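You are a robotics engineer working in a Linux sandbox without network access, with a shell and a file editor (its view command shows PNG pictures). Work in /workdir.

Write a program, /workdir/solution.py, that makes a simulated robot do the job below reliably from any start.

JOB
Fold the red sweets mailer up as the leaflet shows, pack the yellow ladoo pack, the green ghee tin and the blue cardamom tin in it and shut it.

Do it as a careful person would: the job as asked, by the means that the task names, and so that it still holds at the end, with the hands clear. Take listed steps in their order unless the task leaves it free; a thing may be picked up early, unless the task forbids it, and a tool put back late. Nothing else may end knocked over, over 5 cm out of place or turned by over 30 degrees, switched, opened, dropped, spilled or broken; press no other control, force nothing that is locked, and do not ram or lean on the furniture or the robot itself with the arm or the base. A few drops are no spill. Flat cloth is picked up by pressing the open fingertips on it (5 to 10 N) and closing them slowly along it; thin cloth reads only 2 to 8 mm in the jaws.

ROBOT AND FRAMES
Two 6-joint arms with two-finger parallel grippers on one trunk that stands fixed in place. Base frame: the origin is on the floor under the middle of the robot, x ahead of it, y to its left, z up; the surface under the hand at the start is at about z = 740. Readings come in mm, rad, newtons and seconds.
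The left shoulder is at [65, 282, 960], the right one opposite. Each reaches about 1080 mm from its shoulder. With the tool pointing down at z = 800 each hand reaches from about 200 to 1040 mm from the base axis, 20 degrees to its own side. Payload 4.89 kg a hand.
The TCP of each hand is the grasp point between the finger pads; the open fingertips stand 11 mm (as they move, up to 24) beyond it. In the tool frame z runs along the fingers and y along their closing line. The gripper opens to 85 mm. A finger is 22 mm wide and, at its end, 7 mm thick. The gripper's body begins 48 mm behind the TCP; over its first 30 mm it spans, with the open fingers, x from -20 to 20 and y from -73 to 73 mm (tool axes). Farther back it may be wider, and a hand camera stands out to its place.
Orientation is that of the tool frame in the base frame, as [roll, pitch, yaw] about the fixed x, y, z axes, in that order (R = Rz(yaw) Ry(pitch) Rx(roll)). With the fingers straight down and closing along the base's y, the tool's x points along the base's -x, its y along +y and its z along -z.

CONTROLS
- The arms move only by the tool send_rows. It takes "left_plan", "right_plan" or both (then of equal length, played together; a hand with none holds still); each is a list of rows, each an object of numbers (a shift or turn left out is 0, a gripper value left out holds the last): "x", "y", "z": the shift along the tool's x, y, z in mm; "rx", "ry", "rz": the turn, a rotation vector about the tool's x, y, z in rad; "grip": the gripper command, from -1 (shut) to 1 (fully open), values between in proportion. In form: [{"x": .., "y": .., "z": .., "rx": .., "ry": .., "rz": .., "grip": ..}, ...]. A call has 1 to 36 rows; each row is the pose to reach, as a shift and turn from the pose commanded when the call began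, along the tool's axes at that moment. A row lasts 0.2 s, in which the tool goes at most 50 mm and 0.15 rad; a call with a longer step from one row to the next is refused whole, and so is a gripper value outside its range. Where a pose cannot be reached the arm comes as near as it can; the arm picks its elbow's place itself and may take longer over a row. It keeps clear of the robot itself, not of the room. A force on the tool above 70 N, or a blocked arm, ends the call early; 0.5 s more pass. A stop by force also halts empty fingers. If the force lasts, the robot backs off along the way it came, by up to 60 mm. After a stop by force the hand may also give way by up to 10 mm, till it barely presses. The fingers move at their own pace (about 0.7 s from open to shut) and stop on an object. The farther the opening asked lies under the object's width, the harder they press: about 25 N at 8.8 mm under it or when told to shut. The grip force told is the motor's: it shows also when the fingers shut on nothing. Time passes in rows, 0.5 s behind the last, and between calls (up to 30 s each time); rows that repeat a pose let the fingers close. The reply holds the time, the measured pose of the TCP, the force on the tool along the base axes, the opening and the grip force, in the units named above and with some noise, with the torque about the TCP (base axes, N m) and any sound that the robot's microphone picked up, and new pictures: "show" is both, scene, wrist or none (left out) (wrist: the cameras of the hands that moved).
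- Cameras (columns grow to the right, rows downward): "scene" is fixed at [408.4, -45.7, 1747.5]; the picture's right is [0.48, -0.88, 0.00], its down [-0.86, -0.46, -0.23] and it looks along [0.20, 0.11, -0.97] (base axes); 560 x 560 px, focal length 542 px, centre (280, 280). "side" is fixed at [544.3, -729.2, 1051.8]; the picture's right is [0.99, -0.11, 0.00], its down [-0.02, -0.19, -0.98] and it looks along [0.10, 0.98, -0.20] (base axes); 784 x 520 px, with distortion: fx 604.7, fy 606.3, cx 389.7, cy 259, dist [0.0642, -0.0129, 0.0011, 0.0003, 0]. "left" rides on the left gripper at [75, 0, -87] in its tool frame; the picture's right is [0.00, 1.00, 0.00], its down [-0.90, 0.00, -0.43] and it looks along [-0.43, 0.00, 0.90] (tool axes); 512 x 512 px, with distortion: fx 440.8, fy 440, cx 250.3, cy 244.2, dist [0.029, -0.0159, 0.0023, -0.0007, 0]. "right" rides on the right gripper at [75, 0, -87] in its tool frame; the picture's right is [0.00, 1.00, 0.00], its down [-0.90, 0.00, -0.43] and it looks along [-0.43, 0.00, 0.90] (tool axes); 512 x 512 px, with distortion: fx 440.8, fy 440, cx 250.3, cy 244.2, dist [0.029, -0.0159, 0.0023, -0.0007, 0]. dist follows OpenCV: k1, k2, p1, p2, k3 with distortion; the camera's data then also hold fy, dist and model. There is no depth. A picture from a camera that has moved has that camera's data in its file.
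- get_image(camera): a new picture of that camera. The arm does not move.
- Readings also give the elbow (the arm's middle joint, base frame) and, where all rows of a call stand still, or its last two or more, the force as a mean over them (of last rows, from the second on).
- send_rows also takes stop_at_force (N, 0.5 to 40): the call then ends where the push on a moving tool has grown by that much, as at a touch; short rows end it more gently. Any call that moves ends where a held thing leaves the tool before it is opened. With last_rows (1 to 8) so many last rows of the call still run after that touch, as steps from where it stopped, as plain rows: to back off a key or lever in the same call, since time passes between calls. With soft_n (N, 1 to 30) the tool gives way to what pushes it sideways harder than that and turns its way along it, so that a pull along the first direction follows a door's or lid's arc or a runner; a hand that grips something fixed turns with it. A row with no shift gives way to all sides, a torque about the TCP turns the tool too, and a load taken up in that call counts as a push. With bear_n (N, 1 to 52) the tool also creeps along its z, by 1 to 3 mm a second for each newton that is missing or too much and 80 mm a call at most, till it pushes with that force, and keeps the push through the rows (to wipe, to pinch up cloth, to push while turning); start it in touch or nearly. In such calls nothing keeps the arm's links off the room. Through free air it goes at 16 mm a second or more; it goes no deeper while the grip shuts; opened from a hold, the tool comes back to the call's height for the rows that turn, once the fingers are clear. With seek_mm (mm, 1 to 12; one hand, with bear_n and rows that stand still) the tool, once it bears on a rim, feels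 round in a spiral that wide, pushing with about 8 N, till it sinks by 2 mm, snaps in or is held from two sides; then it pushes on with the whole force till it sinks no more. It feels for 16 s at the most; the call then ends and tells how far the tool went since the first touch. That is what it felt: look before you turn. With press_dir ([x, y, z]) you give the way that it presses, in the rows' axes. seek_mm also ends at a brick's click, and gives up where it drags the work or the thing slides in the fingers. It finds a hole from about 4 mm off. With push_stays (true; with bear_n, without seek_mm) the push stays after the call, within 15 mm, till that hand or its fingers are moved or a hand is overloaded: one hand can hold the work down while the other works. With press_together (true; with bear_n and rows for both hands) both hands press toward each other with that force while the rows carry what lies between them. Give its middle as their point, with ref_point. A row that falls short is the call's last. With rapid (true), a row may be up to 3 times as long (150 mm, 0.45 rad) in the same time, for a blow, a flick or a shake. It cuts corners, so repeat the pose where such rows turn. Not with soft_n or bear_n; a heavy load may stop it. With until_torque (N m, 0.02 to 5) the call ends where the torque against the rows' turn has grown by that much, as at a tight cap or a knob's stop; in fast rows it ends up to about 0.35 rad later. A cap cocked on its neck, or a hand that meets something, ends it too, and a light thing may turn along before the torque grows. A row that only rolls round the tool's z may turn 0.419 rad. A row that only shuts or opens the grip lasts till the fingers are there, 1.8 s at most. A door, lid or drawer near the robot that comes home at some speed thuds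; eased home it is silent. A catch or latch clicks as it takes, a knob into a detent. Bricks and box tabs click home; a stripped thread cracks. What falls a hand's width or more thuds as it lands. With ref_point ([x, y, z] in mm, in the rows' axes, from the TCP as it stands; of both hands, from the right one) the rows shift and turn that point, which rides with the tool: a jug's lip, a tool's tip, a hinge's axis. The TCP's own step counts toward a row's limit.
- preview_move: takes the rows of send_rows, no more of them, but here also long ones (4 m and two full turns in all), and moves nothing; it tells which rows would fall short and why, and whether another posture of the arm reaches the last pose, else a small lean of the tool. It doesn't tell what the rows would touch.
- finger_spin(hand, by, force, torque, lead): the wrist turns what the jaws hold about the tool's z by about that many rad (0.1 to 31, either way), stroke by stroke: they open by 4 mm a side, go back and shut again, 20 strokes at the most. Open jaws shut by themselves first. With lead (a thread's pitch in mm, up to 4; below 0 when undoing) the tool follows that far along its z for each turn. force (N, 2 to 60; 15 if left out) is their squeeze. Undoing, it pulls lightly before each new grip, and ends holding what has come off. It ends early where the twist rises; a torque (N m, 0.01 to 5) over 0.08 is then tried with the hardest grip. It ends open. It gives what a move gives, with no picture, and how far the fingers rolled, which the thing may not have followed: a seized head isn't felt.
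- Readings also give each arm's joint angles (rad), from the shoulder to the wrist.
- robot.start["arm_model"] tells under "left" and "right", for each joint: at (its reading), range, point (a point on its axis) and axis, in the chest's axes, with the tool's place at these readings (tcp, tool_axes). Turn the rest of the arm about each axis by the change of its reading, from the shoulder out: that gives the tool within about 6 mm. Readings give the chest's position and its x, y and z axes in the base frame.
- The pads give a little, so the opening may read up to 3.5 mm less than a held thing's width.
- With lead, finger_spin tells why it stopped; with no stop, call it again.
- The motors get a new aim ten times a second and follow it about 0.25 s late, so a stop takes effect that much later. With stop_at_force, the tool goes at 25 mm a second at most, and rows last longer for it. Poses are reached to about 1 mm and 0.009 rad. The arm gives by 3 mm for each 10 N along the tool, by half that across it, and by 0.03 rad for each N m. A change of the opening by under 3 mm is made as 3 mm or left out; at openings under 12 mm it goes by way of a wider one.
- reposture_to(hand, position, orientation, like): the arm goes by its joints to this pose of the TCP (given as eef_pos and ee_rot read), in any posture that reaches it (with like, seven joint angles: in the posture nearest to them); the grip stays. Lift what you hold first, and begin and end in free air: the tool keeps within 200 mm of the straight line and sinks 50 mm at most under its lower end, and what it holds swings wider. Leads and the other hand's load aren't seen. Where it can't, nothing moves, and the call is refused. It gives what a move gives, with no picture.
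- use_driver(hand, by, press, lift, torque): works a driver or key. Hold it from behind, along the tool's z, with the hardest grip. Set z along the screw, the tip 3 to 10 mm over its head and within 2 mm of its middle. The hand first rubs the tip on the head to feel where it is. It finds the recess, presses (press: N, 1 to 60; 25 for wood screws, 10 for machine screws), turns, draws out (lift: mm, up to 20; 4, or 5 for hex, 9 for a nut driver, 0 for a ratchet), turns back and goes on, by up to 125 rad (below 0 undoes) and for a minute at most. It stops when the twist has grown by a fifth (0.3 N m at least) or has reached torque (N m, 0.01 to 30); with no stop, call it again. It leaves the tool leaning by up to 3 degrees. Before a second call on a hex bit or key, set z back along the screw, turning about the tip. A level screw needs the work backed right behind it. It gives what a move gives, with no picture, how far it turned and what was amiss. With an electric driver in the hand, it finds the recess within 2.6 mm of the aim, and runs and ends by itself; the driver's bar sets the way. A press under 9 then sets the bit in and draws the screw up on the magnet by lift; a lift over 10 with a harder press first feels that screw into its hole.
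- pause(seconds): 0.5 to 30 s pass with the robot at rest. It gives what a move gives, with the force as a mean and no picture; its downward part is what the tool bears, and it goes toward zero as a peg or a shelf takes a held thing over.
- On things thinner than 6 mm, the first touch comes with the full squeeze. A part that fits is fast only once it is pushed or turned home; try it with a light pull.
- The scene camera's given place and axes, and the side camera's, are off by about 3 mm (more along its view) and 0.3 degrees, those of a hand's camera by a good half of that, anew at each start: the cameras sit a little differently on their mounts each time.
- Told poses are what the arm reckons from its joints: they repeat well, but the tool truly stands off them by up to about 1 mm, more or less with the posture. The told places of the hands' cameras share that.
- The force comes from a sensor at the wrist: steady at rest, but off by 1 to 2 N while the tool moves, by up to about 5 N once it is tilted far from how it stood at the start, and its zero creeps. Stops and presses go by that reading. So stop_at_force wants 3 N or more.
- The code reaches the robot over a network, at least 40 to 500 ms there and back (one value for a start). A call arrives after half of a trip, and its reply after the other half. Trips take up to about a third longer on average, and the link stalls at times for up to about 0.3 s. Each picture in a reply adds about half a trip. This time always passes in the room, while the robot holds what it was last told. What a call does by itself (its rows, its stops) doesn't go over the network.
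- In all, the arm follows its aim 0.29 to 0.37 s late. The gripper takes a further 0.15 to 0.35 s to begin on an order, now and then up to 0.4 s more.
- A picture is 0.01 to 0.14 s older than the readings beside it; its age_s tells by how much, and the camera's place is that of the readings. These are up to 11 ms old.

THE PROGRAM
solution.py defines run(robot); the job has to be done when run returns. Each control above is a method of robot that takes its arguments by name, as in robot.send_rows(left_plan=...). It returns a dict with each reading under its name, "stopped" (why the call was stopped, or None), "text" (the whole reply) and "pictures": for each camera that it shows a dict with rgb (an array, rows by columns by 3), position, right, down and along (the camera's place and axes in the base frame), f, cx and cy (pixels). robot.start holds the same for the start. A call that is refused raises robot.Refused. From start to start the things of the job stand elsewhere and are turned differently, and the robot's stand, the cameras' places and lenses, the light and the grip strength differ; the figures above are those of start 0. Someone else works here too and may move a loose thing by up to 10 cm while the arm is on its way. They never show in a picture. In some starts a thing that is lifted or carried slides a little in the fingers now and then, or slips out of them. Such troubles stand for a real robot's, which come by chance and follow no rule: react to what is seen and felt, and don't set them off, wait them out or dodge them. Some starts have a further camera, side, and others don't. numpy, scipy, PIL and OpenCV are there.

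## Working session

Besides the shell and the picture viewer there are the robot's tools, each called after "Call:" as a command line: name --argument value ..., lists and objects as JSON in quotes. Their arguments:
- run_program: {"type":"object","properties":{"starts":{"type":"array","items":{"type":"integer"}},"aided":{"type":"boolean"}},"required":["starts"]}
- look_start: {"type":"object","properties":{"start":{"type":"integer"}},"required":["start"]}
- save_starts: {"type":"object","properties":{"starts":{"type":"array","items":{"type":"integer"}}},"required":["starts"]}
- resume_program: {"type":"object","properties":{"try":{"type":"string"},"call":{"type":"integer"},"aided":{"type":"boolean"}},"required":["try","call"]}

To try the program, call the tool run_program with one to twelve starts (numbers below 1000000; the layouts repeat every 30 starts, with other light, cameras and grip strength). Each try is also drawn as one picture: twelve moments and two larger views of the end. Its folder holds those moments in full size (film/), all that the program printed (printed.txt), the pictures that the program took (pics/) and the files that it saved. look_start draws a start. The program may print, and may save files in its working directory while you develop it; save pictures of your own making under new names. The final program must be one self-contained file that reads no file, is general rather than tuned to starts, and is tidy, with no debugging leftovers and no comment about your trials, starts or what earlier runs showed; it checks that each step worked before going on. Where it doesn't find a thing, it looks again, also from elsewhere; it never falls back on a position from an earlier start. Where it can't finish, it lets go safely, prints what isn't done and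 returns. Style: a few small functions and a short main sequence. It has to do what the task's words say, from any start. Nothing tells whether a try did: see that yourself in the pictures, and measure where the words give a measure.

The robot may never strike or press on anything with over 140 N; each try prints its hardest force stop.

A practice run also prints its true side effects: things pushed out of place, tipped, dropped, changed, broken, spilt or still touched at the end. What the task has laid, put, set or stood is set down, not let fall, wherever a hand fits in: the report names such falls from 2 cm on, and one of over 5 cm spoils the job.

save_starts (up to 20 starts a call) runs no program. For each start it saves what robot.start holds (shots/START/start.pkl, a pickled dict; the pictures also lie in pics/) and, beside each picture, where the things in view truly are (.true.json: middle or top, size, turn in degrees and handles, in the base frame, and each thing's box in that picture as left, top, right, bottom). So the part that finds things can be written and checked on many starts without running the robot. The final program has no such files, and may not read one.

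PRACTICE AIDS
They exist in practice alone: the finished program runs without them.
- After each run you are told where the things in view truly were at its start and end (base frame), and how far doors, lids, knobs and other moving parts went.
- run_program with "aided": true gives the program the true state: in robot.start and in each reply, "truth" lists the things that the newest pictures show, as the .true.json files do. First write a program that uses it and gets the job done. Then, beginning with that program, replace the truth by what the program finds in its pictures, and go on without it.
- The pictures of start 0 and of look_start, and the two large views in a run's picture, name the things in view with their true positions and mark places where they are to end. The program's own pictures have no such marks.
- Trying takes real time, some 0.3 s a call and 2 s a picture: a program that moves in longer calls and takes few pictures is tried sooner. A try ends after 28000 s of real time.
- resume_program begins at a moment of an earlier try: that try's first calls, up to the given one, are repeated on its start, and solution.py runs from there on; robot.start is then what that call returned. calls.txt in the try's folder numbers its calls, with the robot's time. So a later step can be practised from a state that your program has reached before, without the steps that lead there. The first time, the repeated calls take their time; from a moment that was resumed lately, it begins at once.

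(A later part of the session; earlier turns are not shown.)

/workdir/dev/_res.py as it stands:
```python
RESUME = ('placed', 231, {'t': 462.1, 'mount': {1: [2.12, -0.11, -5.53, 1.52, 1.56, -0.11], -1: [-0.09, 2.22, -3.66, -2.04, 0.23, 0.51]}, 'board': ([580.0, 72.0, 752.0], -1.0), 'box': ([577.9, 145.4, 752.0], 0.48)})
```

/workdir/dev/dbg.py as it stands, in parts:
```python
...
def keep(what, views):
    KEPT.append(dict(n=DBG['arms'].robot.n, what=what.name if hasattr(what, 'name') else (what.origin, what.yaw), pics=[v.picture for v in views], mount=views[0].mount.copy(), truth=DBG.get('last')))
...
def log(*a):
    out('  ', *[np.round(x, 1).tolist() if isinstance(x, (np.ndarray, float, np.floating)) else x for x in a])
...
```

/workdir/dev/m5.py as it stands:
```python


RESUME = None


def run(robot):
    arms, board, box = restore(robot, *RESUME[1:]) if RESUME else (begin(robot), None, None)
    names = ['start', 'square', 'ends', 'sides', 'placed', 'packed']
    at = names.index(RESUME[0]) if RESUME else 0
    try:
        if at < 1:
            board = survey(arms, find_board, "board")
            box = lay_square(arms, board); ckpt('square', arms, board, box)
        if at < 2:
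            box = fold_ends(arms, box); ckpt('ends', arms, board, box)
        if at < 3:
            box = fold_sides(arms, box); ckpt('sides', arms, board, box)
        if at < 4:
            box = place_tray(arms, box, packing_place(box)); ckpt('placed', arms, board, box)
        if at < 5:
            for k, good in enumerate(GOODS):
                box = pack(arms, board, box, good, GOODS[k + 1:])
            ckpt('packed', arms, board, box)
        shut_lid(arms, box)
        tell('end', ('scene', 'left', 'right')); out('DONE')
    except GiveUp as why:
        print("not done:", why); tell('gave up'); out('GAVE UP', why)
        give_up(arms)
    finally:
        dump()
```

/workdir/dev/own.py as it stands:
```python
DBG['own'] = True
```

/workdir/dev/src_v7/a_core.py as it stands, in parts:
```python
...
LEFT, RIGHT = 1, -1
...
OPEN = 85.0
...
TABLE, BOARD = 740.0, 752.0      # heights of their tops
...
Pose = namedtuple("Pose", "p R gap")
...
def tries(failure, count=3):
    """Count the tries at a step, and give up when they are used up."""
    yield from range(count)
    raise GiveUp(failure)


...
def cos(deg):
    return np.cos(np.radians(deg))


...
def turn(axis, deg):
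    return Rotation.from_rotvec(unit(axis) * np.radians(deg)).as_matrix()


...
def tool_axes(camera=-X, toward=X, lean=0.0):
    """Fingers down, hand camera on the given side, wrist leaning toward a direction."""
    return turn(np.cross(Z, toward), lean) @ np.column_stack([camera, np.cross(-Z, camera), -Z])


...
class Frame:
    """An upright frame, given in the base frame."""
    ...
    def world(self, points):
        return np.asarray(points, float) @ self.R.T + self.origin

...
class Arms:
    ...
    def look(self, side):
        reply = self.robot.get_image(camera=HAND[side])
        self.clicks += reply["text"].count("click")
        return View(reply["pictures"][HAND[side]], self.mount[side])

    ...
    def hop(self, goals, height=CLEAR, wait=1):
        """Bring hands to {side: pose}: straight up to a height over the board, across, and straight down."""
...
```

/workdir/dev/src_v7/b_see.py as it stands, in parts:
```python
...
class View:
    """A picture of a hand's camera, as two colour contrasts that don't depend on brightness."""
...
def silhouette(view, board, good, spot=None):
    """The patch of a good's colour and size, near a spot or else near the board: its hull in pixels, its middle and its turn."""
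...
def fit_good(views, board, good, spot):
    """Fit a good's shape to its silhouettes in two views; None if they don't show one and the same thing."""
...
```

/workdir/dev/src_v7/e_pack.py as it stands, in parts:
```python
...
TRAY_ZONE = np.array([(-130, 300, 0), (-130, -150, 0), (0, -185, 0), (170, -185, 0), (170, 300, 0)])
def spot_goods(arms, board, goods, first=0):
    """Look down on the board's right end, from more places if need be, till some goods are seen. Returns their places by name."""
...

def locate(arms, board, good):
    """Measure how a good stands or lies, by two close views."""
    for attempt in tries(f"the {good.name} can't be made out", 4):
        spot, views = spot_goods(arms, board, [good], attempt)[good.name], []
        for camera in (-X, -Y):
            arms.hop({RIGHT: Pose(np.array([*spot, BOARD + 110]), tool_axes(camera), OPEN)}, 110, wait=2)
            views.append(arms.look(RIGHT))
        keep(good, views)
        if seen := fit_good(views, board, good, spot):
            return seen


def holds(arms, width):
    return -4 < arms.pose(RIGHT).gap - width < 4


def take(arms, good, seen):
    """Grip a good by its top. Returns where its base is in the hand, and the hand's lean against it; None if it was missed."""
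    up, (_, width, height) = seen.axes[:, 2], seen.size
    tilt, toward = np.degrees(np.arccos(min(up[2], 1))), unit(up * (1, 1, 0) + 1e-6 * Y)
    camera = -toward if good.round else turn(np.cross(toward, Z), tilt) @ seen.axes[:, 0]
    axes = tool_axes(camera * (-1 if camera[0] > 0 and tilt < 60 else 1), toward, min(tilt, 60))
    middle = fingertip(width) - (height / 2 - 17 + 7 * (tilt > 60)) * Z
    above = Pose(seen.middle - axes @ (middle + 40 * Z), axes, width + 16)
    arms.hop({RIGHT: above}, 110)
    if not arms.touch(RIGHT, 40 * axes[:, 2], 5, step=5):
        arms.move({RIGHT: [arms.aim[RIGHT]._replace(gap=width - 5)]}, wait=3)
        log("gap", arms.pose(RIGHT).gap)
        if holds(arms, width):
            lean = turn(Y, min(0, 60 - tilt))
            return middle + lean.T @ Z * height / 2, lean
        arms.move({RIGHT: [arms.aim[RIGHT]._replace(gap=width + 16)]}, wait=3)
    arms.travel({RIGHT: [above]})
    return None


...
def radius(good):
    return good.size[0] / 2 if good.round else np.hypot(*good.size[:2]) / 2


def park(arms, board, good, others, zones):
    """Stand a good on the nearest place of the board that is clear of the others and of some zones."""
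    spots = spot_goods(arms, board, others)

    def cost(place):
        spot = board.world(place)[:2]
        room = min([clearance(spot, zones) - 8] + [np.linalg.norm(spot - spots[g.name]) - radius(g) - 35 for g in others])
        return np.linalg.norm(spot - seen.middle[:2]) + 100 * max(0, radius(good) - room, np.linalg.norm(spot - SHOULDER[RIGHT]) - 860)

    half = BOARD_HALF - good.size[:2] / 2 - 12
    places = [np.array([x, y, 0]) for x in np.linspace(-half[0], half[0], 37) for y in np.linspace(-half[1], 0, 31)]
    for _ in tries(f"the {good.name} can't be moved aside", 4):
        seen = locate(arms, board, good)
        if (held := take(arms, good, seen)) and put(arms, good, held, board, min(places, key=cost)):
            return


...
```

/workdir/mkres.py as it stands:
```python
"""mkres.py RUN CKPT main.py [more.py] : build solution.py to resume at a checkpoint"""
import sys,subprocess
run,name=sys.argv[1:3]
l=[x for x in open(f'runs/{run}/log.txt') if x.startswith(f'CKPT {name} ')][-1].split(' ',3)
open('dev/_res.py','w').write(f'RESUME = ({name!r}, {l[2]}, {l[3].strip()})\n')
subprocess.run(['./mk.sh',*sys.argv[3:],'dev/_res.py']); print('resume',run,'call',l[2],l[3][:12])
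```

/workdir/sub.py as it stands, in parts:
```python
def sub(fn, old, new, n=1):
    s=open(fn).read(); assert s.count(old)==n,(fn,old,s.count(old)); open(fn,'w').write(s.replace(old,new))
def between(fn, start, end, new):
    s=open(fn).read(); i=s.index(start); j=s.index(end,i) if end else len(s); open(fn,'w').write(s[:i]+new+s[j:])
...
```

```bash
cd /workdir && ls dev/src_v7 && cat src/c_place.py src/d_fold.py
```

```text
a_core.py
b_see.py
c_place.py
d_fold.py
e_pack.py
f_lid.py


# ---------------------------------------------------------------- laying the blank square

SHOULDER = {s: np.array([60, s * 420]) for s in HAND}


def overhead(side, place, height):
    """The pose in which a hand's camera looks straight down on a place."""
    return Pose(np.array([place[0], place[1] + 31 * side, BOARD + height - 111]), tool_axes(-side * Y, side * Y, 25), OPEN)


def survey(arms, find, name):
    """Look down on the table with both hands' cameras, from more places if need be, till a thing is found."""
    for x, y in ((590, 50), (520, 150), (660, 100)):
        arms.hop({s: overhead(s, (x, y + 190 * s), 580) for s in HAND}, wait=2)
        if found := find([arms.look(s) for s in HAND]):
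            return found
    raise GiveUp(f"the {name} was not found")


def calibrate(arms, box):
    """Correct the mounts of both hands' cameras by three views each of the flat blank. Returns its frame."""
    views = {s: [] for s in HAND}
    for x, y, camera in ((30, 170, -Y), (0, 150, -X), (0, 230, Y)):
        arms.hop({s: box.pose((x, s * y, 170), tool_axes(camera * (1, s, 1)), OPEN) for s in HAND}, wait=2)
        for s in HAND:
            views[s].append(arms.look(s))
    return fit_mailer(views[LEFT], box, FLAT, calibrate=True) and fit_mailer(views[RIGHT], box, FLAT, calibrate=True)


def between(start, end, part):
    """The blank's frame part of the way from one place to another, turning about its middle."""
    yaw = start.yaw + part * wrap(end.yaw - start.yaw)
    middle = (1 - part) * start.world(60 * X) + part * end.world(60 * X)
    return Frame(middle - turn(Z, yaw) @ (60 * X), yaw)


def plan_stroke(start, end):
    """Choose how far to slide the blank in one go, and in which corner of its outline the left fingertip goes."""
    def worth(stroke):
        way, corner = stroke
        tips = {s: np.array([box.world(s * corner * (71, 149, 0))[:2] for box in way]) for s in HAND}
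        reach = max(np.linalg.norm(tips[s] - SHOULDER[s], axis=1).max() for s in HAND)
        apart = min(np.linalg.norm(tips[s] + t * (SHOULDER[s] - tips[s]) - tips[-s], axis=1).min()
                    for s in HAND for t in np.linspace(0, 1, 20))
        crossed, swing = (tips[RIGHT] - tips[LEFT])[:, 1].max(), way[-1].yaw - start.yaw
        on_ears = corner[0] * corner[1] * swing < -5      # the tips would only glance along the ears' ends
        part = (abs(swing) + np.linalg.norm(way[-1].origin - start.origin)) / 100
        return part * (0.3 if on_ears else 1) - reach / 1e4 - max(0, reach - 905, 90 - apart, crossed - 120, abs(swing) - 65)

    ways = [[between(start, end, p) for p in np.linspace(0, part, 13)] for part in (1, 0.75, 0.5, 0.35, 0.2)]
    return max(((way, np.array([x, y, 0])) for way in ways for x in (1, -1) for y in (1, -1)), key=worth)


def slide_blank(arms, start, end):
    """Catch the flat blank between two fingertips in opposite corners of its outline, and slide it toward a place."""
    way, corner = plan_stroke(start, end)
    log("corner", corner, way[0].yaw, way[-1].yaw)
    axes = tool_axes(-X if cos(way[6].yaw) > 0 else X)

    def at(box, side, play=1.5, z=0.3):
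        return box.pose(side * corner * (71 + play, 149.2 + play, 0) + z * Z, axes)

    arms.hop({s: at(start, s, 9, 12) for s in HAND}, wait=2)
    arms.move({s: [at(start, s, 9)] * 2 + [at(start, s)] for s in HAND}, step=5, wait=1)
    tell("caught")
    arms.move({s: [at(box, s) for box in way] for s in HAND}, wait=2)
    tell("slid")
    arms.travel({s: [at(way[-1], s, 5), at(way[-1], s, 5, 40)] for s in HAND}, step=15, wait=0)


def packing_place(box):
    """Where both hands reach round the lid."""
    return Frame((578, min(box.origin[1], 145), BOARD), 0)


def lay_square(arms, board):
    """Bring the blank, lid away from the robot, to where both hands reach all its flaps. Returns its frame."""
    far = np.interp(board.origin[0], (524, 684), (0, 1))
    x = board.origin[0] - 54 - 26 * far
    place = Frame((x, min(board.origin[1] + 80, np.interp(x, (465, 510), (175, 245))), BOARD), 8 * far)
    for _ in tries("the blank can't be laid square", 10):
        box = survey(arms, find_blank, "mailer")
        swept = [between(box, place, part).world(SWEPT) for part in np.linspace(0, 1, 13)]
        make_room(arms, board, swept + [place.world(WORK_ZONE), packing_place(place).world(TRAY_ZONE)])
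        if np.linalg.norm(box.origin - place.origin) > 10 or abs(wrap(box.yaw - place.yaw)) > 4:
            slide_blank(arms, box, place)
        elif box := calibrate(arms, box):
            return box


# ---------------------------------------------------------------- folding the tray

# A panel that lies flat: the hand that raises it, its outward direction, a point of its crease,
# its length from there, and the push that grips its free edge.
Flap = namedtuple("Flap", "hand out crease length push")
FRONT_WALL = Flap(RIGHT, -X, np.array([-59, -28, 0]), 63, 11.5)
BACK_EAR = {s: Flap(s, s * Y, np.array([83, s * 90, 0]), 54.5, 5) for s in HAND}
SIDE_WALL = {s: Flap(s, s * Y, np.array([0, s * 161, 0]), 62.4, 5) for s in HAND}
HOOK = 44.0          # opening of a hand that works with its outer finger alone


def keep_pressing(arms, side, force, idle):
    """Leave a hand pressing down with a force, and with none sideways."""
    arms.bear(side, -Z, force, wait=4, push_stays=True)
    slack = (arms.force(side) - idle) * (1, 1, 0) / STIFFNESS
    arms.bear(side, -Z, force, [shifted(arms.aim[side], slack)], wait=3, push_stays=True)


def hold(arms, box, side, spot, lean=20, force=28):
    """Press the mailer on the board with one hand's shut fingertips, and leave the hand there."""
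    axes = tool_axes(side * Y, side * Y, lean)
    arms.hop({side: box.pose((*spot, 15), axes)}, wait=2)
    idle = arms.force(side)
    if not arms.touch(side, -16 * Z, 4, step=2.5):
        raise GiveUp("the mailer's floor is not where it was seen")
    keep_pressing(arms, side, force, idle)


def retire(arms, box, *sides):
    """Lift hands straight up, then park them on their own sides."""
    arms.hop({s: box.pose((0, s * 230, 170), tool_axes(s * Y), arms.aim[s].gap, fingertip(OPEN)) for s in sides}, wait=0)


def sight(arms, box, side, edges=SIDE_FLAP, x=0):
    """Measure the mailer from a hand's own side, by its flat side flap or other edges. Returns its frame and the view."""
    retire(arms, box, side)
    for attempt in tries("the mailer is no longer to be seen", 5):
        arms.travel({side: [box.pose((x, side * 230, 170 + 40 * attempt), tool_axes(side * Y), OPEN)]}, wait=3)
        view = arms.look(side)
        keep(box, [view])
        if seen := fit_mailer([view], box, edges[side]):
            compare(seen)
            return seen, view
        box = search_mailer(view, box, edges[side])


def behind(box, flap, angle, lean, depth=0.0, beyond=0.0):
    """The half-open hand with its outer finger's pad behind a flap, the tip a depth past the flap's free edge."""
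    axes = tool_axes(-X if flap.out[1] else flap.hand * Y, flap.out, lean)
    ray, back = flap.out * cos(angle) + Z * sin(angle), flap.out * sin(angle) - Z * cos(angle)
    edge = flap.crease + 1.5 * (Z + back) + ray * (flap.length + beyond)
    return box.pose(edge + depth * (axes[:, 2] if angle + lean < 90 else -ray), axes, HOOK,
                    fingertip(HOOK, np.sign(axes[:, 1] @ flap.out)))


def loosen(arms, box, flap, angle, attempt):
    """Lift a flat flap by the friction of a pad on its edge, so that it stays a little off the board.

    Returns how far the edge and the board were felt from where they were seen."""
    side, inward = flap.hand, -box.R @ flap.out
    arms.hop({side: shifted(behind(box, flap, 0, 8, beyond=4), 3 * Z)}, wait=3)
    idle = arms.force(side)
    arms.lean_on(side, -Z, 1.8, idle, first=3.5)
    push = arms.lean_on(side, inward, flap.push + 1 + 1.5 * attempt, idle, first=6)
    offset = arms.aim[side].p - behind(box, flap, 0, 8).p
    felt = np.clip(offset - inward * push / STIFFNESS + 0.5 * Z, -3, 3)
    log("loosen", push, box.R.T @ offset)
    arms.move({side: [shifted(behind(box, flap, a, 8, beyond=-a * flap.push / 250), offset) for a in np.linspace(0, angle, 9)[1:]]}, step=6, wait=1)
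    tell("lifted")
    arms.travel({side: [shifted(arms.aim[side], -16 * inward)]}, wait=0)
    return felt


def fold_over(arms, box, flap, end, attempt, lean=24):
    """Loosen a flat flap, get a finger under it and fold it to an angle."""
    side, felt = flap.hand, loosen(arms, box, flap, 28, attempt)
    arms.move({side: [shifted(behind(box, flap, 0, lean, beyond=6), felt + 2.6 * Z)]}, step=12, wait=1)
    tell("loose")
    arc = [shifted(behind(box, flap, a, lean, np.clip(a / 5 + 3, 5, 13), -0.7), felt)
           for a in np.linspace(8, end, 22)]
    arms.move({side: arc[:6]}, step=12, wait=1)
    tell("hooked")
    arms.move({side: arc[6:]}, step=12, wait=2)
    tell("folded")
    arms.move({side: arc[-3:6:-2] + [shifted(arc[7], box.R @ flap.out * 15)]}, step=30)


def fold_front_ear(arms, box, side, wall=72):
    """Sweep one finger round an ear of the raised front wall, and squeeze the ear against the wall."""
    up, inner = -X * cos(wall) + Z * sin(wall), X * sin(wall) + Z * cos(wall)

    def at(depth, y, height=26, gap=36):
        point = -59 * X + 1.5 * Z + depth * inner + side * y * Y + height * up
        return box.pose(point, tool_axes(side * Y, -X, np.interp(y, (105, 140), (90 - wall, 0))), gap)

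    def round_ear(a):
        reach, finger = np.interp(a, (0, 45, 80), (40, 36, 25)), np.interp(a, (70, 110), (13, 0))
        return at(reach * sin(a) - 1.5 * cos(a) - finger - 18, 101 + reach * cos(a) + 1.5 * sin(a))

    sweep = [round_ear(a) for a in range(-10, 151, 10)] + [at(-8, 60)]
    arms.hop({side: at(-62, 141, 42)}, wait=0)
    arms.move({side: sweep[:7]}, step=12, wait=1)
    tell("50")
    arms.move({side: sweep[7:]}, step=12, wait=1)
    tell("swept")
    arms.move({side: [at(2, 58, gap=20), at(2, 58, gap=7)]}, wait=3)
    tell("squeezed")
    arms.move({side: [at(2, 58, gap=20)] * 2 + sweep[:7:-1]}, step=20)


def pinch(arms, goals, step=10):
    """Shut the jaws on card at {side: pose}. Where they miss it, open them, draw back and return False."""
    arms.move({s: [goal] for s, goal in goals.items()}, step, wait=4)
    log("gap", *[arms.pose(s).gap for s in goals])
    tell("pinched")
    held = all(arms.pose(s).gap > 1.5 for s in goals)
    if not held:
        for side in goals:
            let_go(arms, side, 30)
    return held


def raise_back_wall(arms, box):
    """Pinch the left back ear, swing the wall up by it and press the ear on the floor."""
    def at(angle, gap):
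        spot = np.array([59, 90, 1.5]) + turn(Y, -angle) @ np.array([44, 0, 34])
        return box.pose(spot, tool_axes(-X, X, 58 - angle), gap, part=np.zeros(3))

    for _ in tries("the fingers miss the left back ear"):
        box, _ = sight(arms, box, LEFT)
        arms.hop({LEFT: shifted(at(0, 40), 45 * Z)}, wait=0)
        arms.move({LEFT: [at(0, 40)]}, step=15, wait=1)
        if pinch(arms, {LEFT: at(0, 0)}):
            break
    arms.move({LEFT: [at(a, 0) for a in (*range(6, 91, 6), 92)]}, wait=1)
    tell("90")
    arms.lean_on(LEFT, -Z, 22, arms.force(LEFT), first=3)


def tilt_lid_back(arms, box, angle=55):
    """Push the upright lid back, out of the way of the side walls and the goods."""
    axes = tool_axes(-Y, -X, 28)
    arc = [box.pose((46 + 92 * sin(a), 15, 66 + 92 * cos(a) + 8 * sin(a)), axes) for a in np.linspace(-12, angle, 9)]
    arms.hop({RIGHT: arc[0]}, arc[0].p[2] + 10 - BOARD, wait=0)
    arms.move({RIGHT: arc}, step=20, wait=1)
    tell("tilted")
    arms.move({RIGHT: arc[-2:0:-2]}, step=40)


def press_ears(arms, box, side):
    """Draw the front wall upright by its ear, and hold both walls with the shut fingertips in the notch between two ears."""
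    def at(wall):
        return box.pose(np.array([-54.3, side * 88, 1.5]) + turn(Y, wall) @ np.array([-48, 0, 47]), tool_axes(side * Y))

    arms.hop({side: shifted(at(62), 9 * Z)}, wait=2)
    idle = arms.force(side)
    if not arms.touch(side, -16 * Z, 3, step=2.5):
        raise GiveUp("the front ear is not where it was seen")
    tell("on ear")
    arms.bear(side, -Z, 8, wait=3)
    sunk = (arms.aim[side].p - at(62).p) * Z
    log("sunk", sunk)
    notch = box.pose((0, side * 88, 44), tool_axes(side * Y))
    arms.bear(side, -Z, 8, [shifted(pose, sunk) for pose in [at(a) for a in range(64, 93, 2)] + [notch]], step=3, wait=3)
    tell("drawn")
    keep_pressing(arms, side, 26, idle)
    log("ears at", box.local(arms.pose(side).p) - Z * fingertip(0)[2])


def let_go(arms, side, gap=24, back=45):
    """Open the jaws and draw the hand back along its fingers."""
    opened = arms.pose(side)._replace(gap=gap)
    arms.move({side: [opened]}, wait=3)
    arms.travel({side: [shifted(opened, -back * opened.R[:, 2])]}, wait=0)


def stand_wall(arms, box, side):
    """Turn a side wall's inner half up, pinch it and carry the wall upright by it."""
    flap = SIDE_WALL[side]
    ray = lambda angle: flap.out * cos(angle) + Z * sin(angle)

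    def at(outer, gap=0.0, grip=33):
        inner = 66 + 0.45 * (outer - 10)
        spot = 93.2 * flap.out + 1.5 * Z + 63 * ray(outer) + 6.9 * ray(0.63 * outer + 0.37 * inner) + grip * ray(inner)
        return shifted(box.pose(spot, tool_axes(-X, flap.out, 90 - inner), gap), felt)

    for attempt in tries(f"the {HAND[side]} wall can't be lifted"):
        felt = loosen(arms, box, flap, 50, attempt)
        arms.move({side: [shifted(behind(box, flap, 0, 24, beyond=6), felt + 2.6 * Z)]}, step=12, wait=1)
        tell("loose")
        hook = [shifted(behind(box, flap, a, 24, a / 3 + 3, -0.7), felt) for a in range(10, 61, 10)]
        arms.move({side: hook + hook[-1:] + [at(10, 24, 37)]}, step=12)
        if pinch(arms, {side: at(10, 0, 37)}):
            break
    arms.move({side: [at(a) for a in range(16, 89, 6)]}, wait=1)
    tell("87")
    arms.move({side: [at(a) for a in (76, 64, 52)]}, wait=1)
    let_go(arms, side, 30, 40)


def ease(arms, side, force, lift):
    """Lower a pressing hand's force, but lift it by no more than about so much."""
    limit = arms.pose(side).p[2] + lift
    while (excess := arms.force(side)[2] - force) > 0.5 and arms.pose(side).p[2] < limit:
        slack = arms.force(side) * (1, 1, 0) / STIFFNESS / 2
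        arms.move({side: [shifted(arms.aim[side], slack + max(0.5, excess / 2.6) * Z)]}, step=3, wait=2)
        log("ease", arms.pose(side).p[2] - limit + lift, arms.force(side))


def roll_wall(arms, box, side):
    """Turn the inner half of a standing side wall over the ears and down into the tray."""
    def at(y, z, lean=20, gap=62):
        return box.pose((8, side * y, z), tool_axes(-X, side * Y, lean), gap, fingertip(gap, -side))

    def over(angle, *hand):
        y = 92 - 7 * sin(angle / 3) - 44 * sin(angle) + 1.5 * cos(angle) + 5 * (angle < 90)
        return at(y, 64.5 + 7 * cos(angle / 3) + 44 * cos(angle) + 1.5 * sin(angle), *hand)

    arms.hop({side: at(185, 92)}, 165, wait=0)
    arms.move({side: [at(140, 98), at(115, 108)] + [over(a) for a in range(0, 71, 10)]}, step=15, wait=1)
    tell("70")
    if side == LEFT:      # the end walls, which the right hand holds in, have to let it pass
        ease(arms, RIGHT, 8, 1.5)
    down = [over(*hand) for hand in ((80,), (90, 20, 56), (100, 20, 54), (110, 18, 52), (120, 15, 48), (130, 12, 43), (140, 8, 38))]
    arms.move({side: down + [at(56, 22, 0, 39.5), at(51, 6.5, 0, 44)]}, step=8, wait=1)
    tell("low")


def lock_wall(arms, box, side, clicks):
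    """Pinch a rolled side wall low down, and press on its ridge with the palm till so many clicks have been heard."""
    def at(gap, z, lean=45):
        width = max(gap, 10)
        spot = (8 + lean * 0.45, side * (95 - width), z + 11 * sin(lean))
        return box.pose(spot, tool_axes(-X, -X, lean), gap, fingertip(width, -side))

    steps = [at(gap, 6.5, 0) for gap in (37, 30, 23, 16) for _ in range(3)]
    arms.move({side: steps + [at(17, 12, 0), at(17, 20), at(17, 20)]})
    idle, z = arms.force(side)[2], 20
    for attempt in tries(f"the {HAND[side]} wall doesn't lock", 5):
        for gap in (0, 15):      # the shut jaws keep the tabs over their slots, but also brake the wall
            z += 4 * (attempt > 0)
            arms.move({side: [at(gap, z)]}, wait=4)
            while (lack := 35 + 4 * attempt + idle - arms.force(side)[2]) > 2 and z > -14:
                z -= min(lack / 3, 10)
                arms.move({side: [at(gap, z)]}, step=3, wait=2)
            log("ridge", z, arms.force(side)[2] - idle, arms.pose(side).p[2] - at(gap, 0).p[2], arms.clicks - clicks)
            tell("pressed")
            if side == LEFT and (attempt, gap) == (0, 0):      # from now on the rolled wall holds the ears down
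                ease(arms, RIGHT, 1.5, 2.5)
                tell("eased")
        if arms.clicks >= clicks:
            break
    arms.travel({side: [at(15, 14), at(22, 14), at(22, 14), at(22, 70, 15)]}, step=15, wait=0)
    tell("let go")


def fold_flap(arms, box, side, name, spot, fold):
    """Fold a flap, again if need be, till a spot that it covered is seen not to be red. Returns the mailer's frame."""
    for attempt in tries(f"the {name} doesn't stay folded", 4):
        fold(box, attempt)
        box, view = sight(arms, box, side, x=spot[0] / 2)
        if view.at(view.red, box.world([spot]), outside=1)[0] < 0.5:
            return box


def fold_ears(arms, box, side):
    box = fold_flap(arms, box, side, "front ear", (-68, side * 128, 30), lambda box, _: fold_front_ear(arms, box, side))
    return fold_flap(arms, box, side, "back ear", (83, side * 125, 3), lambda box, n: fold_over(arms, box, BACK_EAR[side], 170, n))


def fold_ends(arms, box):
    """Raise the front and back walls and turn their ears in. The right hand is left holding them by the right ears."""
    hold(arms, box, LEFT, (35, 14), 28, 38)
    box, _ = sight(arms, box, RIGHT)
    box = fold_flap(arms, box, RIGHT, "front wall", (-107, -45, 3), lambda box, n: fold_over(arms, box, FRONT_WALL, 142, n))
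    box = fold_ears(arms, box, RIGHT)
    retire(arms, box, LEFT)
    hold(arms, box, RIGHT, (30, -25))
    box = fold_ears(arms, sight(arms, box, LEFT)[0], LEFT)
    hold(arms, box, RIGHT, (-8, -30), 15)
    raise_back_wall(arms, box)
    tilt_lid_back(arms, box)
    press_ears(arms, sight(arms, box, RIGHT)[0], RIGHT)
    let_go(arms, LEFT)
    return sight(arms, box, LEFT)[0]


def fold_side(arms, box, side):
    clicks = arms.clicks
    stand_wall(arms, box, side)
    roll_wall(arms, box, side)
    lock_wall(arms, box, side, clicks + 2)
    retire(arms, box, LEFT, RIGHT)


def fold_sides(arms, box):
    """Roll both side walls over the ears and lock them. Returns about the tray's frame."""
    fold_side(arms, box, LEFT)
    hold(arms, box, LEFT, (0, 26), 19)
    box, _ = sight(arms, box, RIGHT)
    fold_side(arms, box, RIGHT)
    return box
```

```bash
cd /workdir && cat src/f_lid.py dev/dbg.py; cat final.py mk.sh; ls runs/072_start117 runs/072_start116; cat dev/tv11.py
```

```text
# ---------------------------------------------------------------- shutting the lid

def on_lid(lid, point):
    """A point given for the upright lid (X outward, Z from its crease), with the lid turned forward by an angle."""
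    return np.array([59.5, 0, 64.5]) + turn(Y, -lid) @ point


def at_wing(box, side, wing=0, lid=0, gap=0.0, off=0):
    """The hand at the outer corner of a wing, or a distance off it."""
    ray = turn(Z, side * wing) @ (side * Y)
    axes = turn(Y, -lid) @ tool_axes(ray, ray, 22)
    return box.pose(on_lid(lid, side * 82 * Y + 42 * ray + 73 * Z) - off * axes[:, 2], axes, gap)


def take_wings(arms, box, lid=-18):
    """Pinch both wings of the lid, which leans back, and set it upright by them. Returns the tray's frame."""
    def astride(side, off):
        return shifted(at_wing(box, side, gap=70, off=off), -box.R @ X * 82 * sin(lid))

    for _ in tries("the fingers miss the lid's wings"):
        box, _ = sight(arms, box, LEFT, SIDE_FACE)
        arms.travel({s: [shifted(astride(s, 50), box.R @ Y * s * 50), astride(s, 50)] for s in HAND}, wait=0)
        arms.move({s: [astride(s, 0)] + [at_wing(box, s, gap=16)] * 3 for s in HAND}, step=12, wait=1)
        if pinch(arms, {s: at_wing(box, s) for s in HAND}):
            return box


def leave_wing(arms, box, side, wing, lid):
    arms.move({side: [at_wing(box, side, wing, lid, 14)]}, wait=3)
    off = at_wing(box, side, wing, lid, 14, 32)
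    arms.travel({side: [off, off, shifted(off, box.R @ Y * side * 75)]}, step=25, wait=0)


def crease_tuck(arms, box):
    """Pinch the tuck flap and turn it forward about its crease. The lid is let come a little forward with it."""
    def at(tuck, lid, gap=0.0, height=35):
        spot = on_lid(lid, 114.6 * Z + turn(Y, -tuck) @ (15 * Y + height * Z))
        return box.pose(spot, turn(Y, -lid - tuck) @ tool_axes(Y), gap)

    for _ in tries("the fingers miss the tuck flap"):
        box, _ = sight(arms, box, LEFT, SIDE_FACE)
        above = at(0, -20, 80, 75)
        arms.hop({LEFT: above}, above.p[2] - BOARD, wait=0)
        arms.move({LEFT: [at(0, -20, 80)]}, step=20, wait=1)
        if pinch(arms, {LEFT: at(0, -20)}):
            break
    arms.move({LEFT: [at(a, np.interp(a, (0, 16, 98), (-20, -14, -13))) for a in range(8, 99, 6)]}, step=15, wait=2)
    tell("104")
    back = [at(a, np.interp(a, (48, 98), (-17, -13))) for a in range(88, 47, -8)]
    arms.move({LEFT: back + [at(48, -17, 30)] * 4 + [at(48, -17, 30, 85)]}, step=15)
    tell("off")


def sink_wings(arms, box):
    """Roll both pinched wings in, and lower the lid by them till they are inside the side walls."""
    arms.move({s: [at_wing(box, s, a) for a in range(8, 97, 8)] for s in HAND}, wait=2)
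    tell("rolled")
    arms.move({s: [at_wing(box, s, 96, a) for a in range(6, 43, 6)] for s in HAND}, wait=2)
    tell("sunk")


def tuck_in(arms, box):
    """Take the lid over from the wings, steer the tuck flap behind the front wall and press the lid home."""
    def astride(lid, tuck, gap=None):
        top = on_lid(lid, np.array([1.5, -20, 86]))
        chord = top - on_lid(lid, 114.6 * Z + turn(Y, -tuck) @ np.array([1.5, -20, 30]))
        lean, gap = (0, gap) if gap else (np.degrees(np.arctan2(chord[2], chord[0])), np.linalg.norm(chord))
        axes = tool_axes(-Y, -X, lean)
        return box.pose(top, axes, gap, fingertip(gap, np.sign(axes[0, 1])))

    def backstop(x, y, z):
        return box.pose((x, y, z), tool_axes(Y, X + Y, 30))

    leave_wing(arms, box, RIGHT, 96, 42)
    tell("R off")
    arms.hop({RIGHT: shifted(astride(42, 50), 15 * Z)}, 200, wait=0)
    arms.move({RIGHT: [astride(42, 50)]}, wait=1)
    tell("R on top")
    leave_wing(arms, box, LEFT, 96, 42)
    tell("L off")
    arms.move({RIGHT: [astride(48, 54), astride(54, 60)]})
    arms.travel({LEFT: [backstop(90, 190, 110), backstop(85, 20, 45)]}, step=30, wait=0)
    arms.move({LEFT: [backstop(70, 10, 45)]}, wait=1)
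    tell("backstop")
    arms.move({RIGHT: [astride(54, a) for a in range(66, 127, 6)]}, wait=2)
    tell("114")
    arms.move({RIGHT: [astride(a, 126) for a in (58, 62, 66, 70)]}, wait=2)
    tell("70")
    arms.move({RIGHT: [astride(70, 90), astride(72, 60), astride(74, 0, 62)]}, wait=1)
    tell("open")
    arms.move({RIGHT: [astride(a, 0, 62) for a in (78, 82, 86)]}, step=5, wait=1)
    tell("86")
    arms.bear(RIGHT, -Z, 12, wait=8)
    tell("home")
    retire(arms, box, LEFT, RIGHT)


def is_shut(arms, box):
    """Look across the top of the box: nothing red may stand over its front."""
    arms.travel({LEFT: [box.pose((-20, 190, 75), tool_axes(Y, Y, 35), OPEN)]}, wait=2)
    view = arms.look(LEFT)
    keep(box, [view])
    retire(arms, box, LEFT)
    return view.at(view.red, box.world([(x, 0, 84) for x in range(-50, 0, 5)]), outside=1).mean() < 0.15


def shut_lid(arms, box):
    """Fold the lid's flaps, shut it and see that it stays shut."""
    retire(arms, box, RIGHT)
    crease_tuck(arms, box)
    box = take_wings(arms, box)
    sink_wings(arms, box)
    tuck_in(arms, box)
    for attempt in tries("the lid doesn't stay shut"):
        box, _ = sight(arms, box, LEFT, SIDE_FACE)
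        if is_shut(arms, box):
            return
        arms.hop({RIGHT: box.pose((-35, -20, 110), tool_axes(-Y))})
        arms.bear(RIGHT, -Z, 12 + 5 * attempt, wait=20)
        retire(arms, box, RIGHT)


def give_up(arms):
    """Set down what the right hand carries, open both hands and lift them clear."""
    for side in HAND:
        try:
            if arms.pose(side).gap > 30 and arms.reply[f"{HAND[side]}_grasp_force"] > 8:
                arms.touch(side, (TABLE + 25 - arms.pose(side).p[2]) * Z, step=5)
            let_go(arms, side, min(OPEN, arms.pose(side).gap + 14), 30)
            arms.travel({side: [shifted(arms.aim[side], 100 * Z)]})
        except (GiveUp, arms.robot.Refused) as why:
            print(f"The {HAND[side]} hand is not clear: {why}.")


# ---- debug
import os
import pickle
DBG = {}; CAMS = ('scene',); KEPT = []
def out(*a):
    if DBG.get('print'): return print(*a)
    with open('log.txt', 'a') as f: print(*a, file=f)
def keep(what, views):
    KEPT.append(dict(n=DBG['arms'].robot.n, what=what.name if hasattr(what, 'name') else (what.origin, what.yaw), pics=[v.picture for v in views], mount=views[0].mount.copy(), truth=DBG.get('last')))
def compare(box):
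    m = (DBG.get('last') or {}).get('M')
    out('   [%d] Frame((%.1f,%.1f,752),%.2f)' % (DBG['arms'].robot.n, *box.origin[:2], box.yaw), 'error' if m else '', *(np.round([*(box.origin[:2] - m['centre'][:2]), wrap(box.yaw - m['yaw'] - 90)], 1) if m else ()))
def dump():
    out('mounts', {s: np.round(m, 2).tolist() for s, m in DBG['arms'].mount.items()})
    pickle.dump(KEPT, open('kept.pkl', 'wb'))
def log(*a):
    out('  ', *[np.round(x, 1).tolist() if isinstance(x, (np.ndarray, float, np.floating)) else x for x in a])
def truth(r):
    return {t['name'].replace('red sweets mailer', 'M').strip(): t for t in r.get('truth', [])}
class Spy:
    def __init__(s, robot): s.r = robot; s.n = 0; s.start = robot.start; s.Refused = getattr(robot, 'Refused', Exception)
    def __getattr__(s, name):
        f = getattr(s.r, name)
        def g(**k):
            r = f(**k); s.n += 1
            if name == 'get_image':
                DBG['last'] = truth(r)
                if DBG.get('own') and (line := angles(DBG['last'])): out(f'   [{s.n}] sees', line)
            if name == 'get_image' and 'click' in r.get('text', ''): out('   clicks in picture')
            extra = [l for l in r.get('text', '').split('\n') if l and not l.startswith(('t:', 'left_', 'right_', 'chest', 'left joints', 'right joints', 'truth', 'stops so far'))]
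            if extra and name != 'get_image' and not DBG.get('quiet') and not (len(extra) == 1 and 'as much as was asked' in extra[0]): out(f'   msg[{s.n}]:', ' | '.join(extra)[:260])
            return r
        return g
def angles(T):
    ang = ' '.join(f"{''.join(w[0] for w in n.split()[1:]) if n != 'M lid' else 'lid'}={t['now']:.{DBG.get('digits', 0)}f}" for n, t in sorted(T.items()) if 'now' in t and abs(t['now']) > 1.5)
    if DBG.get('only'): ang = ' '.join(a for a in ang.split() if a.split('=')[0] in DBG['only'])
    m = T.get('M', {})
    if m:
        b = Frame((*m['centre'][:2], 752), m['yaw'] + 90)
        inside = [(g.name.split()[1][0], np.round(b.local(T[g.name]['centre'])[:2]).astype(int).tolist()) for g in GOODS if g.name in T]
        inside = ''.join(f'{n}{p}' for n, p in inside if abs(p[1]) < 90 and abs(p[0]) < 60)
        if inside: ang = ' '.join(a for a in ang.split() if a.split('=')[0] in ('lid', 'tf', 'llw', 'rlw')) + ' ' + inside
        ang = f"M{[int(v) for v in m.get('centre', [])]} y{m.get('yaw')} t{m.get('tilt')} {ang}"
    return ang.replace(', ', ',')
def tell(label, cams=None):
    arms = DBG['arms']
    if DBG.get('quiet'): return out(f'[{arms.robot.n}] {label}')
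    T = {}
    if not DBG.get('own'):
        for c in cams or CAMS: r = arms.robot.get_image(camera=c); T.update(truth(r)); arms.clicks += r['text'].count('click')
    DBG['T'] = T
    hs = ' '.join(f"{HAND[h][0].upper()}{np.round(arms.force(h), 0).astype(int).tolist()}" for h in HAND).replace(', ', ',')
    out(f"[{arms.robot.n}] {label}: {angles(T)} | {hs}")
def begin(robot, first=0):
    arms = Arms(Spy(robot)); arms.robot.n = first; DBG['arms'] = arms; return arms
def true_box(cams=None):
    if 'box' in DBG: return DBG['box']
    tell('box', cams); m = DBG['M'] = DBG['T'].get('M') or DBG['M']; return Frame((*m['centre'][:2], 752), m['yaw'] + 90)
def ckpt(name, arms, board, box):
    out('CKPT', name, arms.robot.n, repr(dict(t=arms.reply['t'], mount={s: np.round(m, 2).tolist() for s, m in arms.mount.items()}, **{k: (np.round(f.origin, 1).tolist(), round(float(f.yaw), 2)) for k, f in (('board', board), ('box', box)) if f})))
def restore(robot, n, state):
    arms = begin(robot, n); arms.mount = {s: np.array(m) for s, m in state['mount'].items()}
    return arms, Frame(*state['board']), Frame(*state['box'])
"""Build the clean solution.py: src/*.py without the debug lines, and dev/main.py."""
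import glob, re, py_compile, subprocess
text = ''.join(open(f).read() for f in sorted(glob.glob('src/*.py')) + ['dev/main.py'])
lines = [l for l in text.split('\n') if not re.match(r'\s*(log|tell|keep|compare|out)\(', l)]
open('solution.py', 'w').write('\n'.join(lines))
py_compile.compile('solution.py', doraise=True)
print(len(lines), 'lines'); subprocess.run('python3 dev/lint.py; date', shell=True)
#!/bin/bash
cat src/*.py dev/dbg.py "$@" > solution.py; python3 -m py_compile solution.py; date
runs/072_start116:
calls.txt
film
film.png
kept.pkl
log.txt
pics
printed.txt
solution.py

runs/072_start117:
calls.txt
film
film.png
kept.pkl
log.txt
pics
printed.txt
solution.py
# all overhead pictures of the right hand in some runs: where silhouette puts each good; kept close views: fit error
import sys,glob,json,pickle,re; sys.path.insert(0,'/workdir')
import numpy as np, cv2, solution as S
from dev.dry4 import truths
S.log=lambda *a:None
for d in sys.argv[1:]:
    s=int(d.split('start')[1])%30; T=truths(s); b=T['pale packing board']; B=S.Frame((*b['centre'][:2],752),S.wrap(b['yaw']+90,180))
    o=[]
    for f in sorted(glob.glob(d+'/pics/*_right.json')):
        c=json.load(open(f))
        if abs(c['position'][2]-1252)>8: continue
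        p={k:(np.array(v) if isinstance(v,list) else v) for k,v in c.items()}; p['rgb']=cv2.imread(f[:-4]+'png')[...,::-1]
        v=S.View(p,np.zeros(6)); o.append(f.split('/')[-1][:3]+':'+'/'.join(('%d,%d'%tuple(x[1][:2]) if x else '-') for x in [S.silhouette(v,B,g) for g in S.GOODS]))
    print(d,*o)
    o=[]
    for k in pickle.load(open(d+'/kept.pkl','rb')):
        if isinstance(k['what'],str):
            g=[g for g in S.GOODS if g.name==k['what']][0]; V=[S.View(p,k['mount']) for p in k['pics']]
            spot=V[0].picture['position'][:2]+[75,0]; r=S.fit_good(V,B,g,spot); t=(k['truth'] or {}).get(g.name)
            o.append(f"{g.name.split()[1][0]}"+(str(np.round(r.middle-t['centre'],1).tolist()) if r and t else f' {bool(r)} {bool(t)}'))
    print('      ',*o)
```

```bash
cd /workdir && cat > v/t117.py <<'EOF'
import sys,pickle; sys.path.insert(0,'/workdir')
import numpy as np, cv2, solution as S
S.log=lambda *a:None
K=pickle.load(open('runs/072_start117/kept.pkl','rb'))
B=S.Frame((637,141,752),0)
ims=[]
for k in K:
    if isinstance(k['what'],str):
        print(k['n'],k['what'],(k['truth'] or {}).get(k['what']))
k=[k for k in K if isinstance(k['what'],str)][-1]
for p in k['pics']:
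    v=S.View(p,k['mount'])
    g=np.clip((v.green+0.2)*200,0,255).astype('u1')
    w=np.clip((v.warm+0.2)*150,0,255).astype('u1')
    ims.append(np.hstack([p['rgb'][...,::-1],cv2.applyColorMap(g,cv2.COLORMAP_JET),cv2.cvtColor(255*(v.green>S.YELLOW).astype('u1'),cv2.COLOR_GRAY2BGR)]))
cv2.imwrite('v/a.png',cv2.resize(np.vstack(ims),None,fx=.7,fy=.7))
EOF
python3 v/t117.py; tail -30 runs/072_start116/log.txt | cut -c1-200
```

```text
16 green ghee tin {'name': 'green ghee tin', 'centre': [660.0, -1.0, 770.0], 'size': [46.0, 46.0, 36.0], 'yaw': -69.0, 'tilt': 0, 'foot_top_z': [752.0, 788.0]}
32 blue cardamom tin {'name': 'blue cardamom tin', 'centre': [741.0, 8.0, 767.0], 'size': [40.0, 40.0, 30.0], 'yaw': 139.0, 'tilt': 0, 'foot_top_z': [752.0, 782.0]}
262 yellow ladoo pack {'name': 'yellow ladoo pack', 'centre': [545.0, -213.0, 766.0], 'size': [88.0, 46.0, 36.0], 'yaw': 162.0, 'tilt': 15, 'foot_top_z': [740.0, 793.0]}
270 yellow ladoo pack {'name': 'yellow ladoo pack', 'centre': [545.0, -213.0, 766.0], 'size': [88.0, 46.0, 36.0], 'yaw': 162.0, 'tilt': 15, 'foot_top_z': [740.0, 793.0]}
276 yellow ladoo pack {'name': 'yellow ladoo pack', 'centre': [545.0, -213.0, 766.0], 'size': [88.0, 46.0, 36.0], 'yaw': 162.0, 'tilt': 15, 'foot_top_z': [740.0, 793.0]}
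282 yellow ladoo pack {'name': 'yellow ladoo pack', 'centre': [545.0, -213.0, 766.0], 'size': [88.0, 46.0, 36.0], 'yaw': 162.0, 'tilt': 15, 'foot_top_z': [740.0, 793.0]}
   [288] sees M[579,127,753] y-90.0 t0 lid=-20 l[8,-4]
   [290] sees M[579,127,753] y-90.0 t0 lid=-20 l[8,-4]
   [292] sees M[579,127,753] y-90.0 t0 lid=-20 l[8,-4]
   [294] sees M[579,127,753] y-90.0 t0 lid=-20 l[8,-4]
   [296] sees M[579,127,753] y-90.0 t0 lid=-20 l[8,-4]
   [298] sees M[579,127,753] y-90.0 t0 lid=-20 l[8,-4]
   good 19.6 [541.8, -223.2, 770.0] 0.0 [46, 46, 36]
   [303] sees M[579,127,753] y-90.0 t0 lid=-20 l[8,-4]
   [305] sees M[579,127,753] y-90.0 t0 lid=-20 l[8,-4]
   [307] sees M[579,127,753] y-90.0 t0 lid=-20 l[8,-4]
   [309] sees M[579,127,753] y-90.0 t0 lid=-20 l[8,-4]
   good 18.2 [541.6, -223.1, 770.0] 0.0 [46, 46, 36]
   [314] sees M[579,127,753] y-90.0 t0 lid=-20 l[8,-4]
   [316] sees M[579,127,753] y-90.0 t0 lid=-20 l[8,-4]
   [318] sees M[579,127,753] y-90.0 t0 lid=-20 l[8,-4]
   [320] sees M[579,127,753] y-90.0 t0 lid=-20 l[8,-4]
   good 13.4 [541.2, -222.8, 770.0] 0.0 [46, 46, 36]
   [325] sees M[579,127,753] y-90.0 t0 lid=-20 l[8,-4]
   [327] sees M[579,127,753] y-90.0 t0 lid=-20 l[8,-4]
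   [329] sees M[579,127,753] y-90.0 t0 lid=-20 l[8,-4]
   [331] sees M[579,127,753] y-90.0 t0 lid=-20 l[8,-4]
   good 18.6 [541.5, -223.1, 770.0] 0.0 [46, 46, 36]
   [336] sees M[579,127,753] y-90.0 t0 lid=-20 l[8,-4]
   [338] sees M[579,127,753] y-90.0 t0 lid=-20 l[8,-4]
   [340] sees M[579,127,753] y-90.0 t0 lid=-20 l[8,-4]
   [342] sees M[579,127,753] y-90.0 t0 lid=-20 l[8,-4]
   good 18.1 [541.5, -223.1, 770.0] 0.0 [46, 46, 36]
[345] gave up:  | L[0,-1,0] R[1,0,0]
GAVE UP the green ghee tin is not packed
mounts {1: [-1.02, -1.44, -0.39, 1.25, 0.15, -0.28], -1: [-0.1, -0.04, -0.27, -1.92, -0.12, 0.7]}
```

View /workdir/v/a.png

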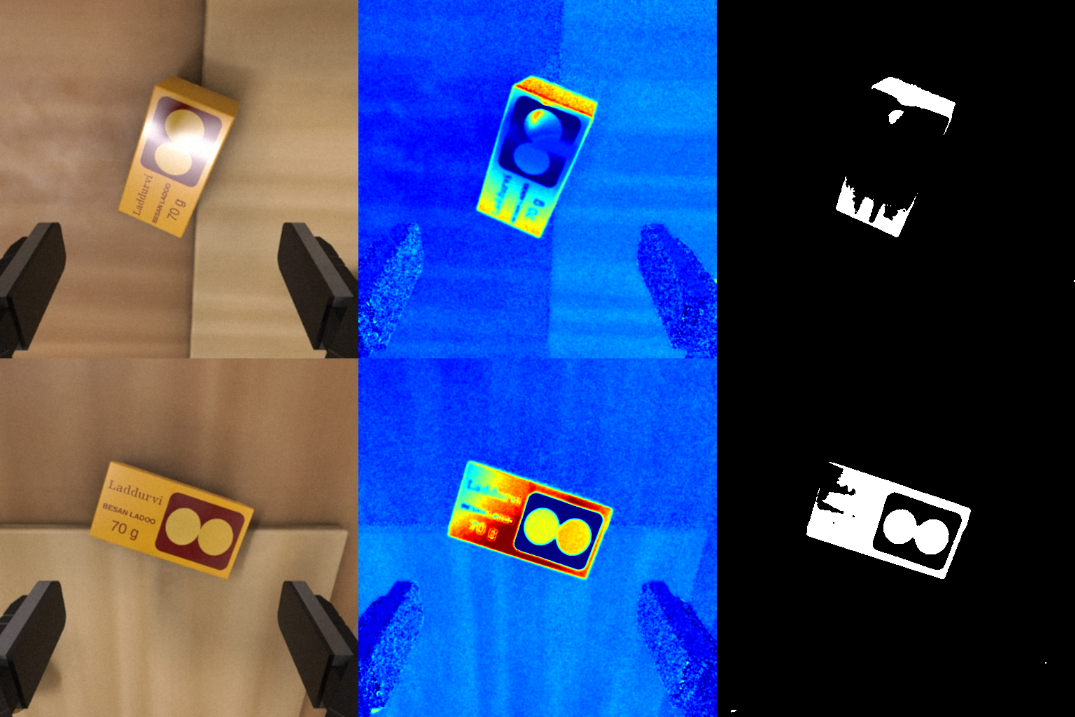

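```bash
cd /workdir && cat > p_.py <<'EOF'
from sub import *
between(E, 'def locate(arms, board, good):', 'def holds(arms, width):', '''def measure(arms, board, good, spot):
    """Measure how a good stands or lies by two close views, passing over views that glare spoils. None if no two agree."""
    views = []
    for heading in (0, 90, 135, -45):
        arms.hop({RIGHT: Pose(np.array([*spot, BOARD + 110]), tool_axes(turn(Z, heading) @ -X), OPEN)}, 110, wait=2)
        view = arms.look(RIGHT)
        if silhouette(view, board, good, spot):
            views.append(view)
            keep(good, views[-2:])
            if len(views) > 1 and (seen := fit_good(views[-2:], board, good, spot)):
                return seen
    return None


def locate(arms, board, good, others, zones):
    """Measure a good and see to room for the fingers round it. Returns it, and all the goods' places by name."""
    def room(axes, other):
        fingers = seen.middle[:2] + np.outer((1, -1), axes[:2, 1]) * (seen.size[1] / 2 + 13)
        return min(0, np.linalg.norm(fingers - spots[other.name], axis=1).min() - radius(other) - 16)

    for attempt in tries(f"the {good.name} can't be made out", 4):
        spots = spot_goods(arms, board, [good, *others], attempt)
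        if not (seen := measure(arms, board, good, spots[good.name])):
            continue
        if good.round and seen.axes[2, 2] > cos(8):      # a tin that stands can be gripped from any side
            axes = max((turn(Z, a) for a in range(270, 90, -15)), key=lambda axes: sum(room(axes, g) for g in others))
            log("heading", axes[:2, 0])
            return seen._replace(axes=axes), spots
        if good.round or not (tin := next((g for g in others if room(seen.axes, g) < 0), None)):
            return seen, spots
        log("in the way", tin.name)
        park(arms, board, tin, [g for g in (good, *others) if g is not tin], zones)


''')
sub(E, '''    camera = -toward if good.round else turn(np.cross(toward, Z), tilt) @ seen.axes[:, 0]
    axes = tool_axes(camera * (-1 if camera[0] > 0 and tilt < 60 else 1), toward, min(tilt, 60))''',
'''    camera = -toward if good.round and tilt > 1 else turn(np.cross(toward, Z), tilt) @ seen.axes[:, 0]
    axes = tool_axes(camera * (-1 if camera[0] > 0.01 and tilt < 60 else 1), toward, min(tilt, 60))''')
sub(E, '''    spots = spot_goods(arms, board, others)

    def cost(place):''', '''    def cost(place):''')
sub(E, '''        seen = locate(arms, board, good)
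        if (held := take(arms, good, seen)) and put''', '''        seen, spots = locate(arms, board, good, others, zones)
        if (held := take(arms, good, seen)) and put''')
sub(E, '''        seen = locate(arms, board, good)
        if seen.axes[2, 2] < cos(8 + 6 * attempt):
            park(arms, board, good, others, [box.world(TRAY_ZONE)])''', '''        zones = [box.world(TRAY_ZONE)]
        seen, _ = locate(arms, board, good, others, zones)
        if seen.axes[2, 2] < cos(8 + 6 * attempt):
            park(arms, board, good, others, zones)''')
EOF
python3 p_.py; cat sub.py; python3 - <<'EOF'
import pickle
s=pickle.load(open('/workdir/shots/0/start.pkl','rb'))
print([ (j.get('range')) for j in (s['arm_model']['right']['joints'] if 'joints' in s['arm_model']['right'] else [])] or s['arm_model']['right'])
EOF
python3 mkres.py 072_start116 placed dev/m5.py dev/own.py
```

```text
def sub(fn, old, new, n=1):
    s=open(fn).read(); assert s.count(old)==n,(fn,old,s.count(old)); open(fn,'w').write(s.replace(old,new))
def between(fn, start, end, new):
    s=open(fn).read(); i=s.index(start); j=s.index(end,i) if end else len(s); open(fn,'w').write(s[:i]+new+s[j:])
A,B,C,D,E,F=['src/'+n+'.py' for n in 'a_core b_see c_place d_fold e_pack f_lid'.split()]
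{'at': [0.17488, 0.02513, 0.0, 1.76051, 1.78669, 1.5701, 0.17471], 'range': [[-2.96706, 2.96706], [-1.65806, 1.95477], [0.0, 0.0], [0.03491, 2.86234], [-1.15192, 4.76475], [-2.96706, 2.96706], [-3.05433, 3.05433]], 'point': [[60.0, -420.0, 0.0], [36.0, -284.1, 0.0], [36.0, -284.1, 0.0], [69.3, -411.3, 424.9], [446.4, -344.7, 341.3], [424.4, -219.6, 341.3], [522.9, -202.1, 241.4]], 'axis': [[0.0, 0.0, 1.0], [-0.1739, 0.9848, 0.0], [0.0, 0.0, 0.0], [-0.1739, 0.9848, 0.0], [0.1739, -0.9848, 0.0], [-0.9848, -0.1739, -0.0011], [0.0009, 0.0009, -1.0]], 'slides': [False, False, False, False, False, False, False], 'tcp': [523.1, -202.0, 99.3], 'tool_axes': [[-1.0, -0.0001, -0.0009], [-0.0001, 1.0, 0.0009], [0.0009, 0.0009, -1.0]]}
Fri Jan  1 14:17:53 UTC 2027
resume 072_start116 call 238 {'t': 507.6,
```

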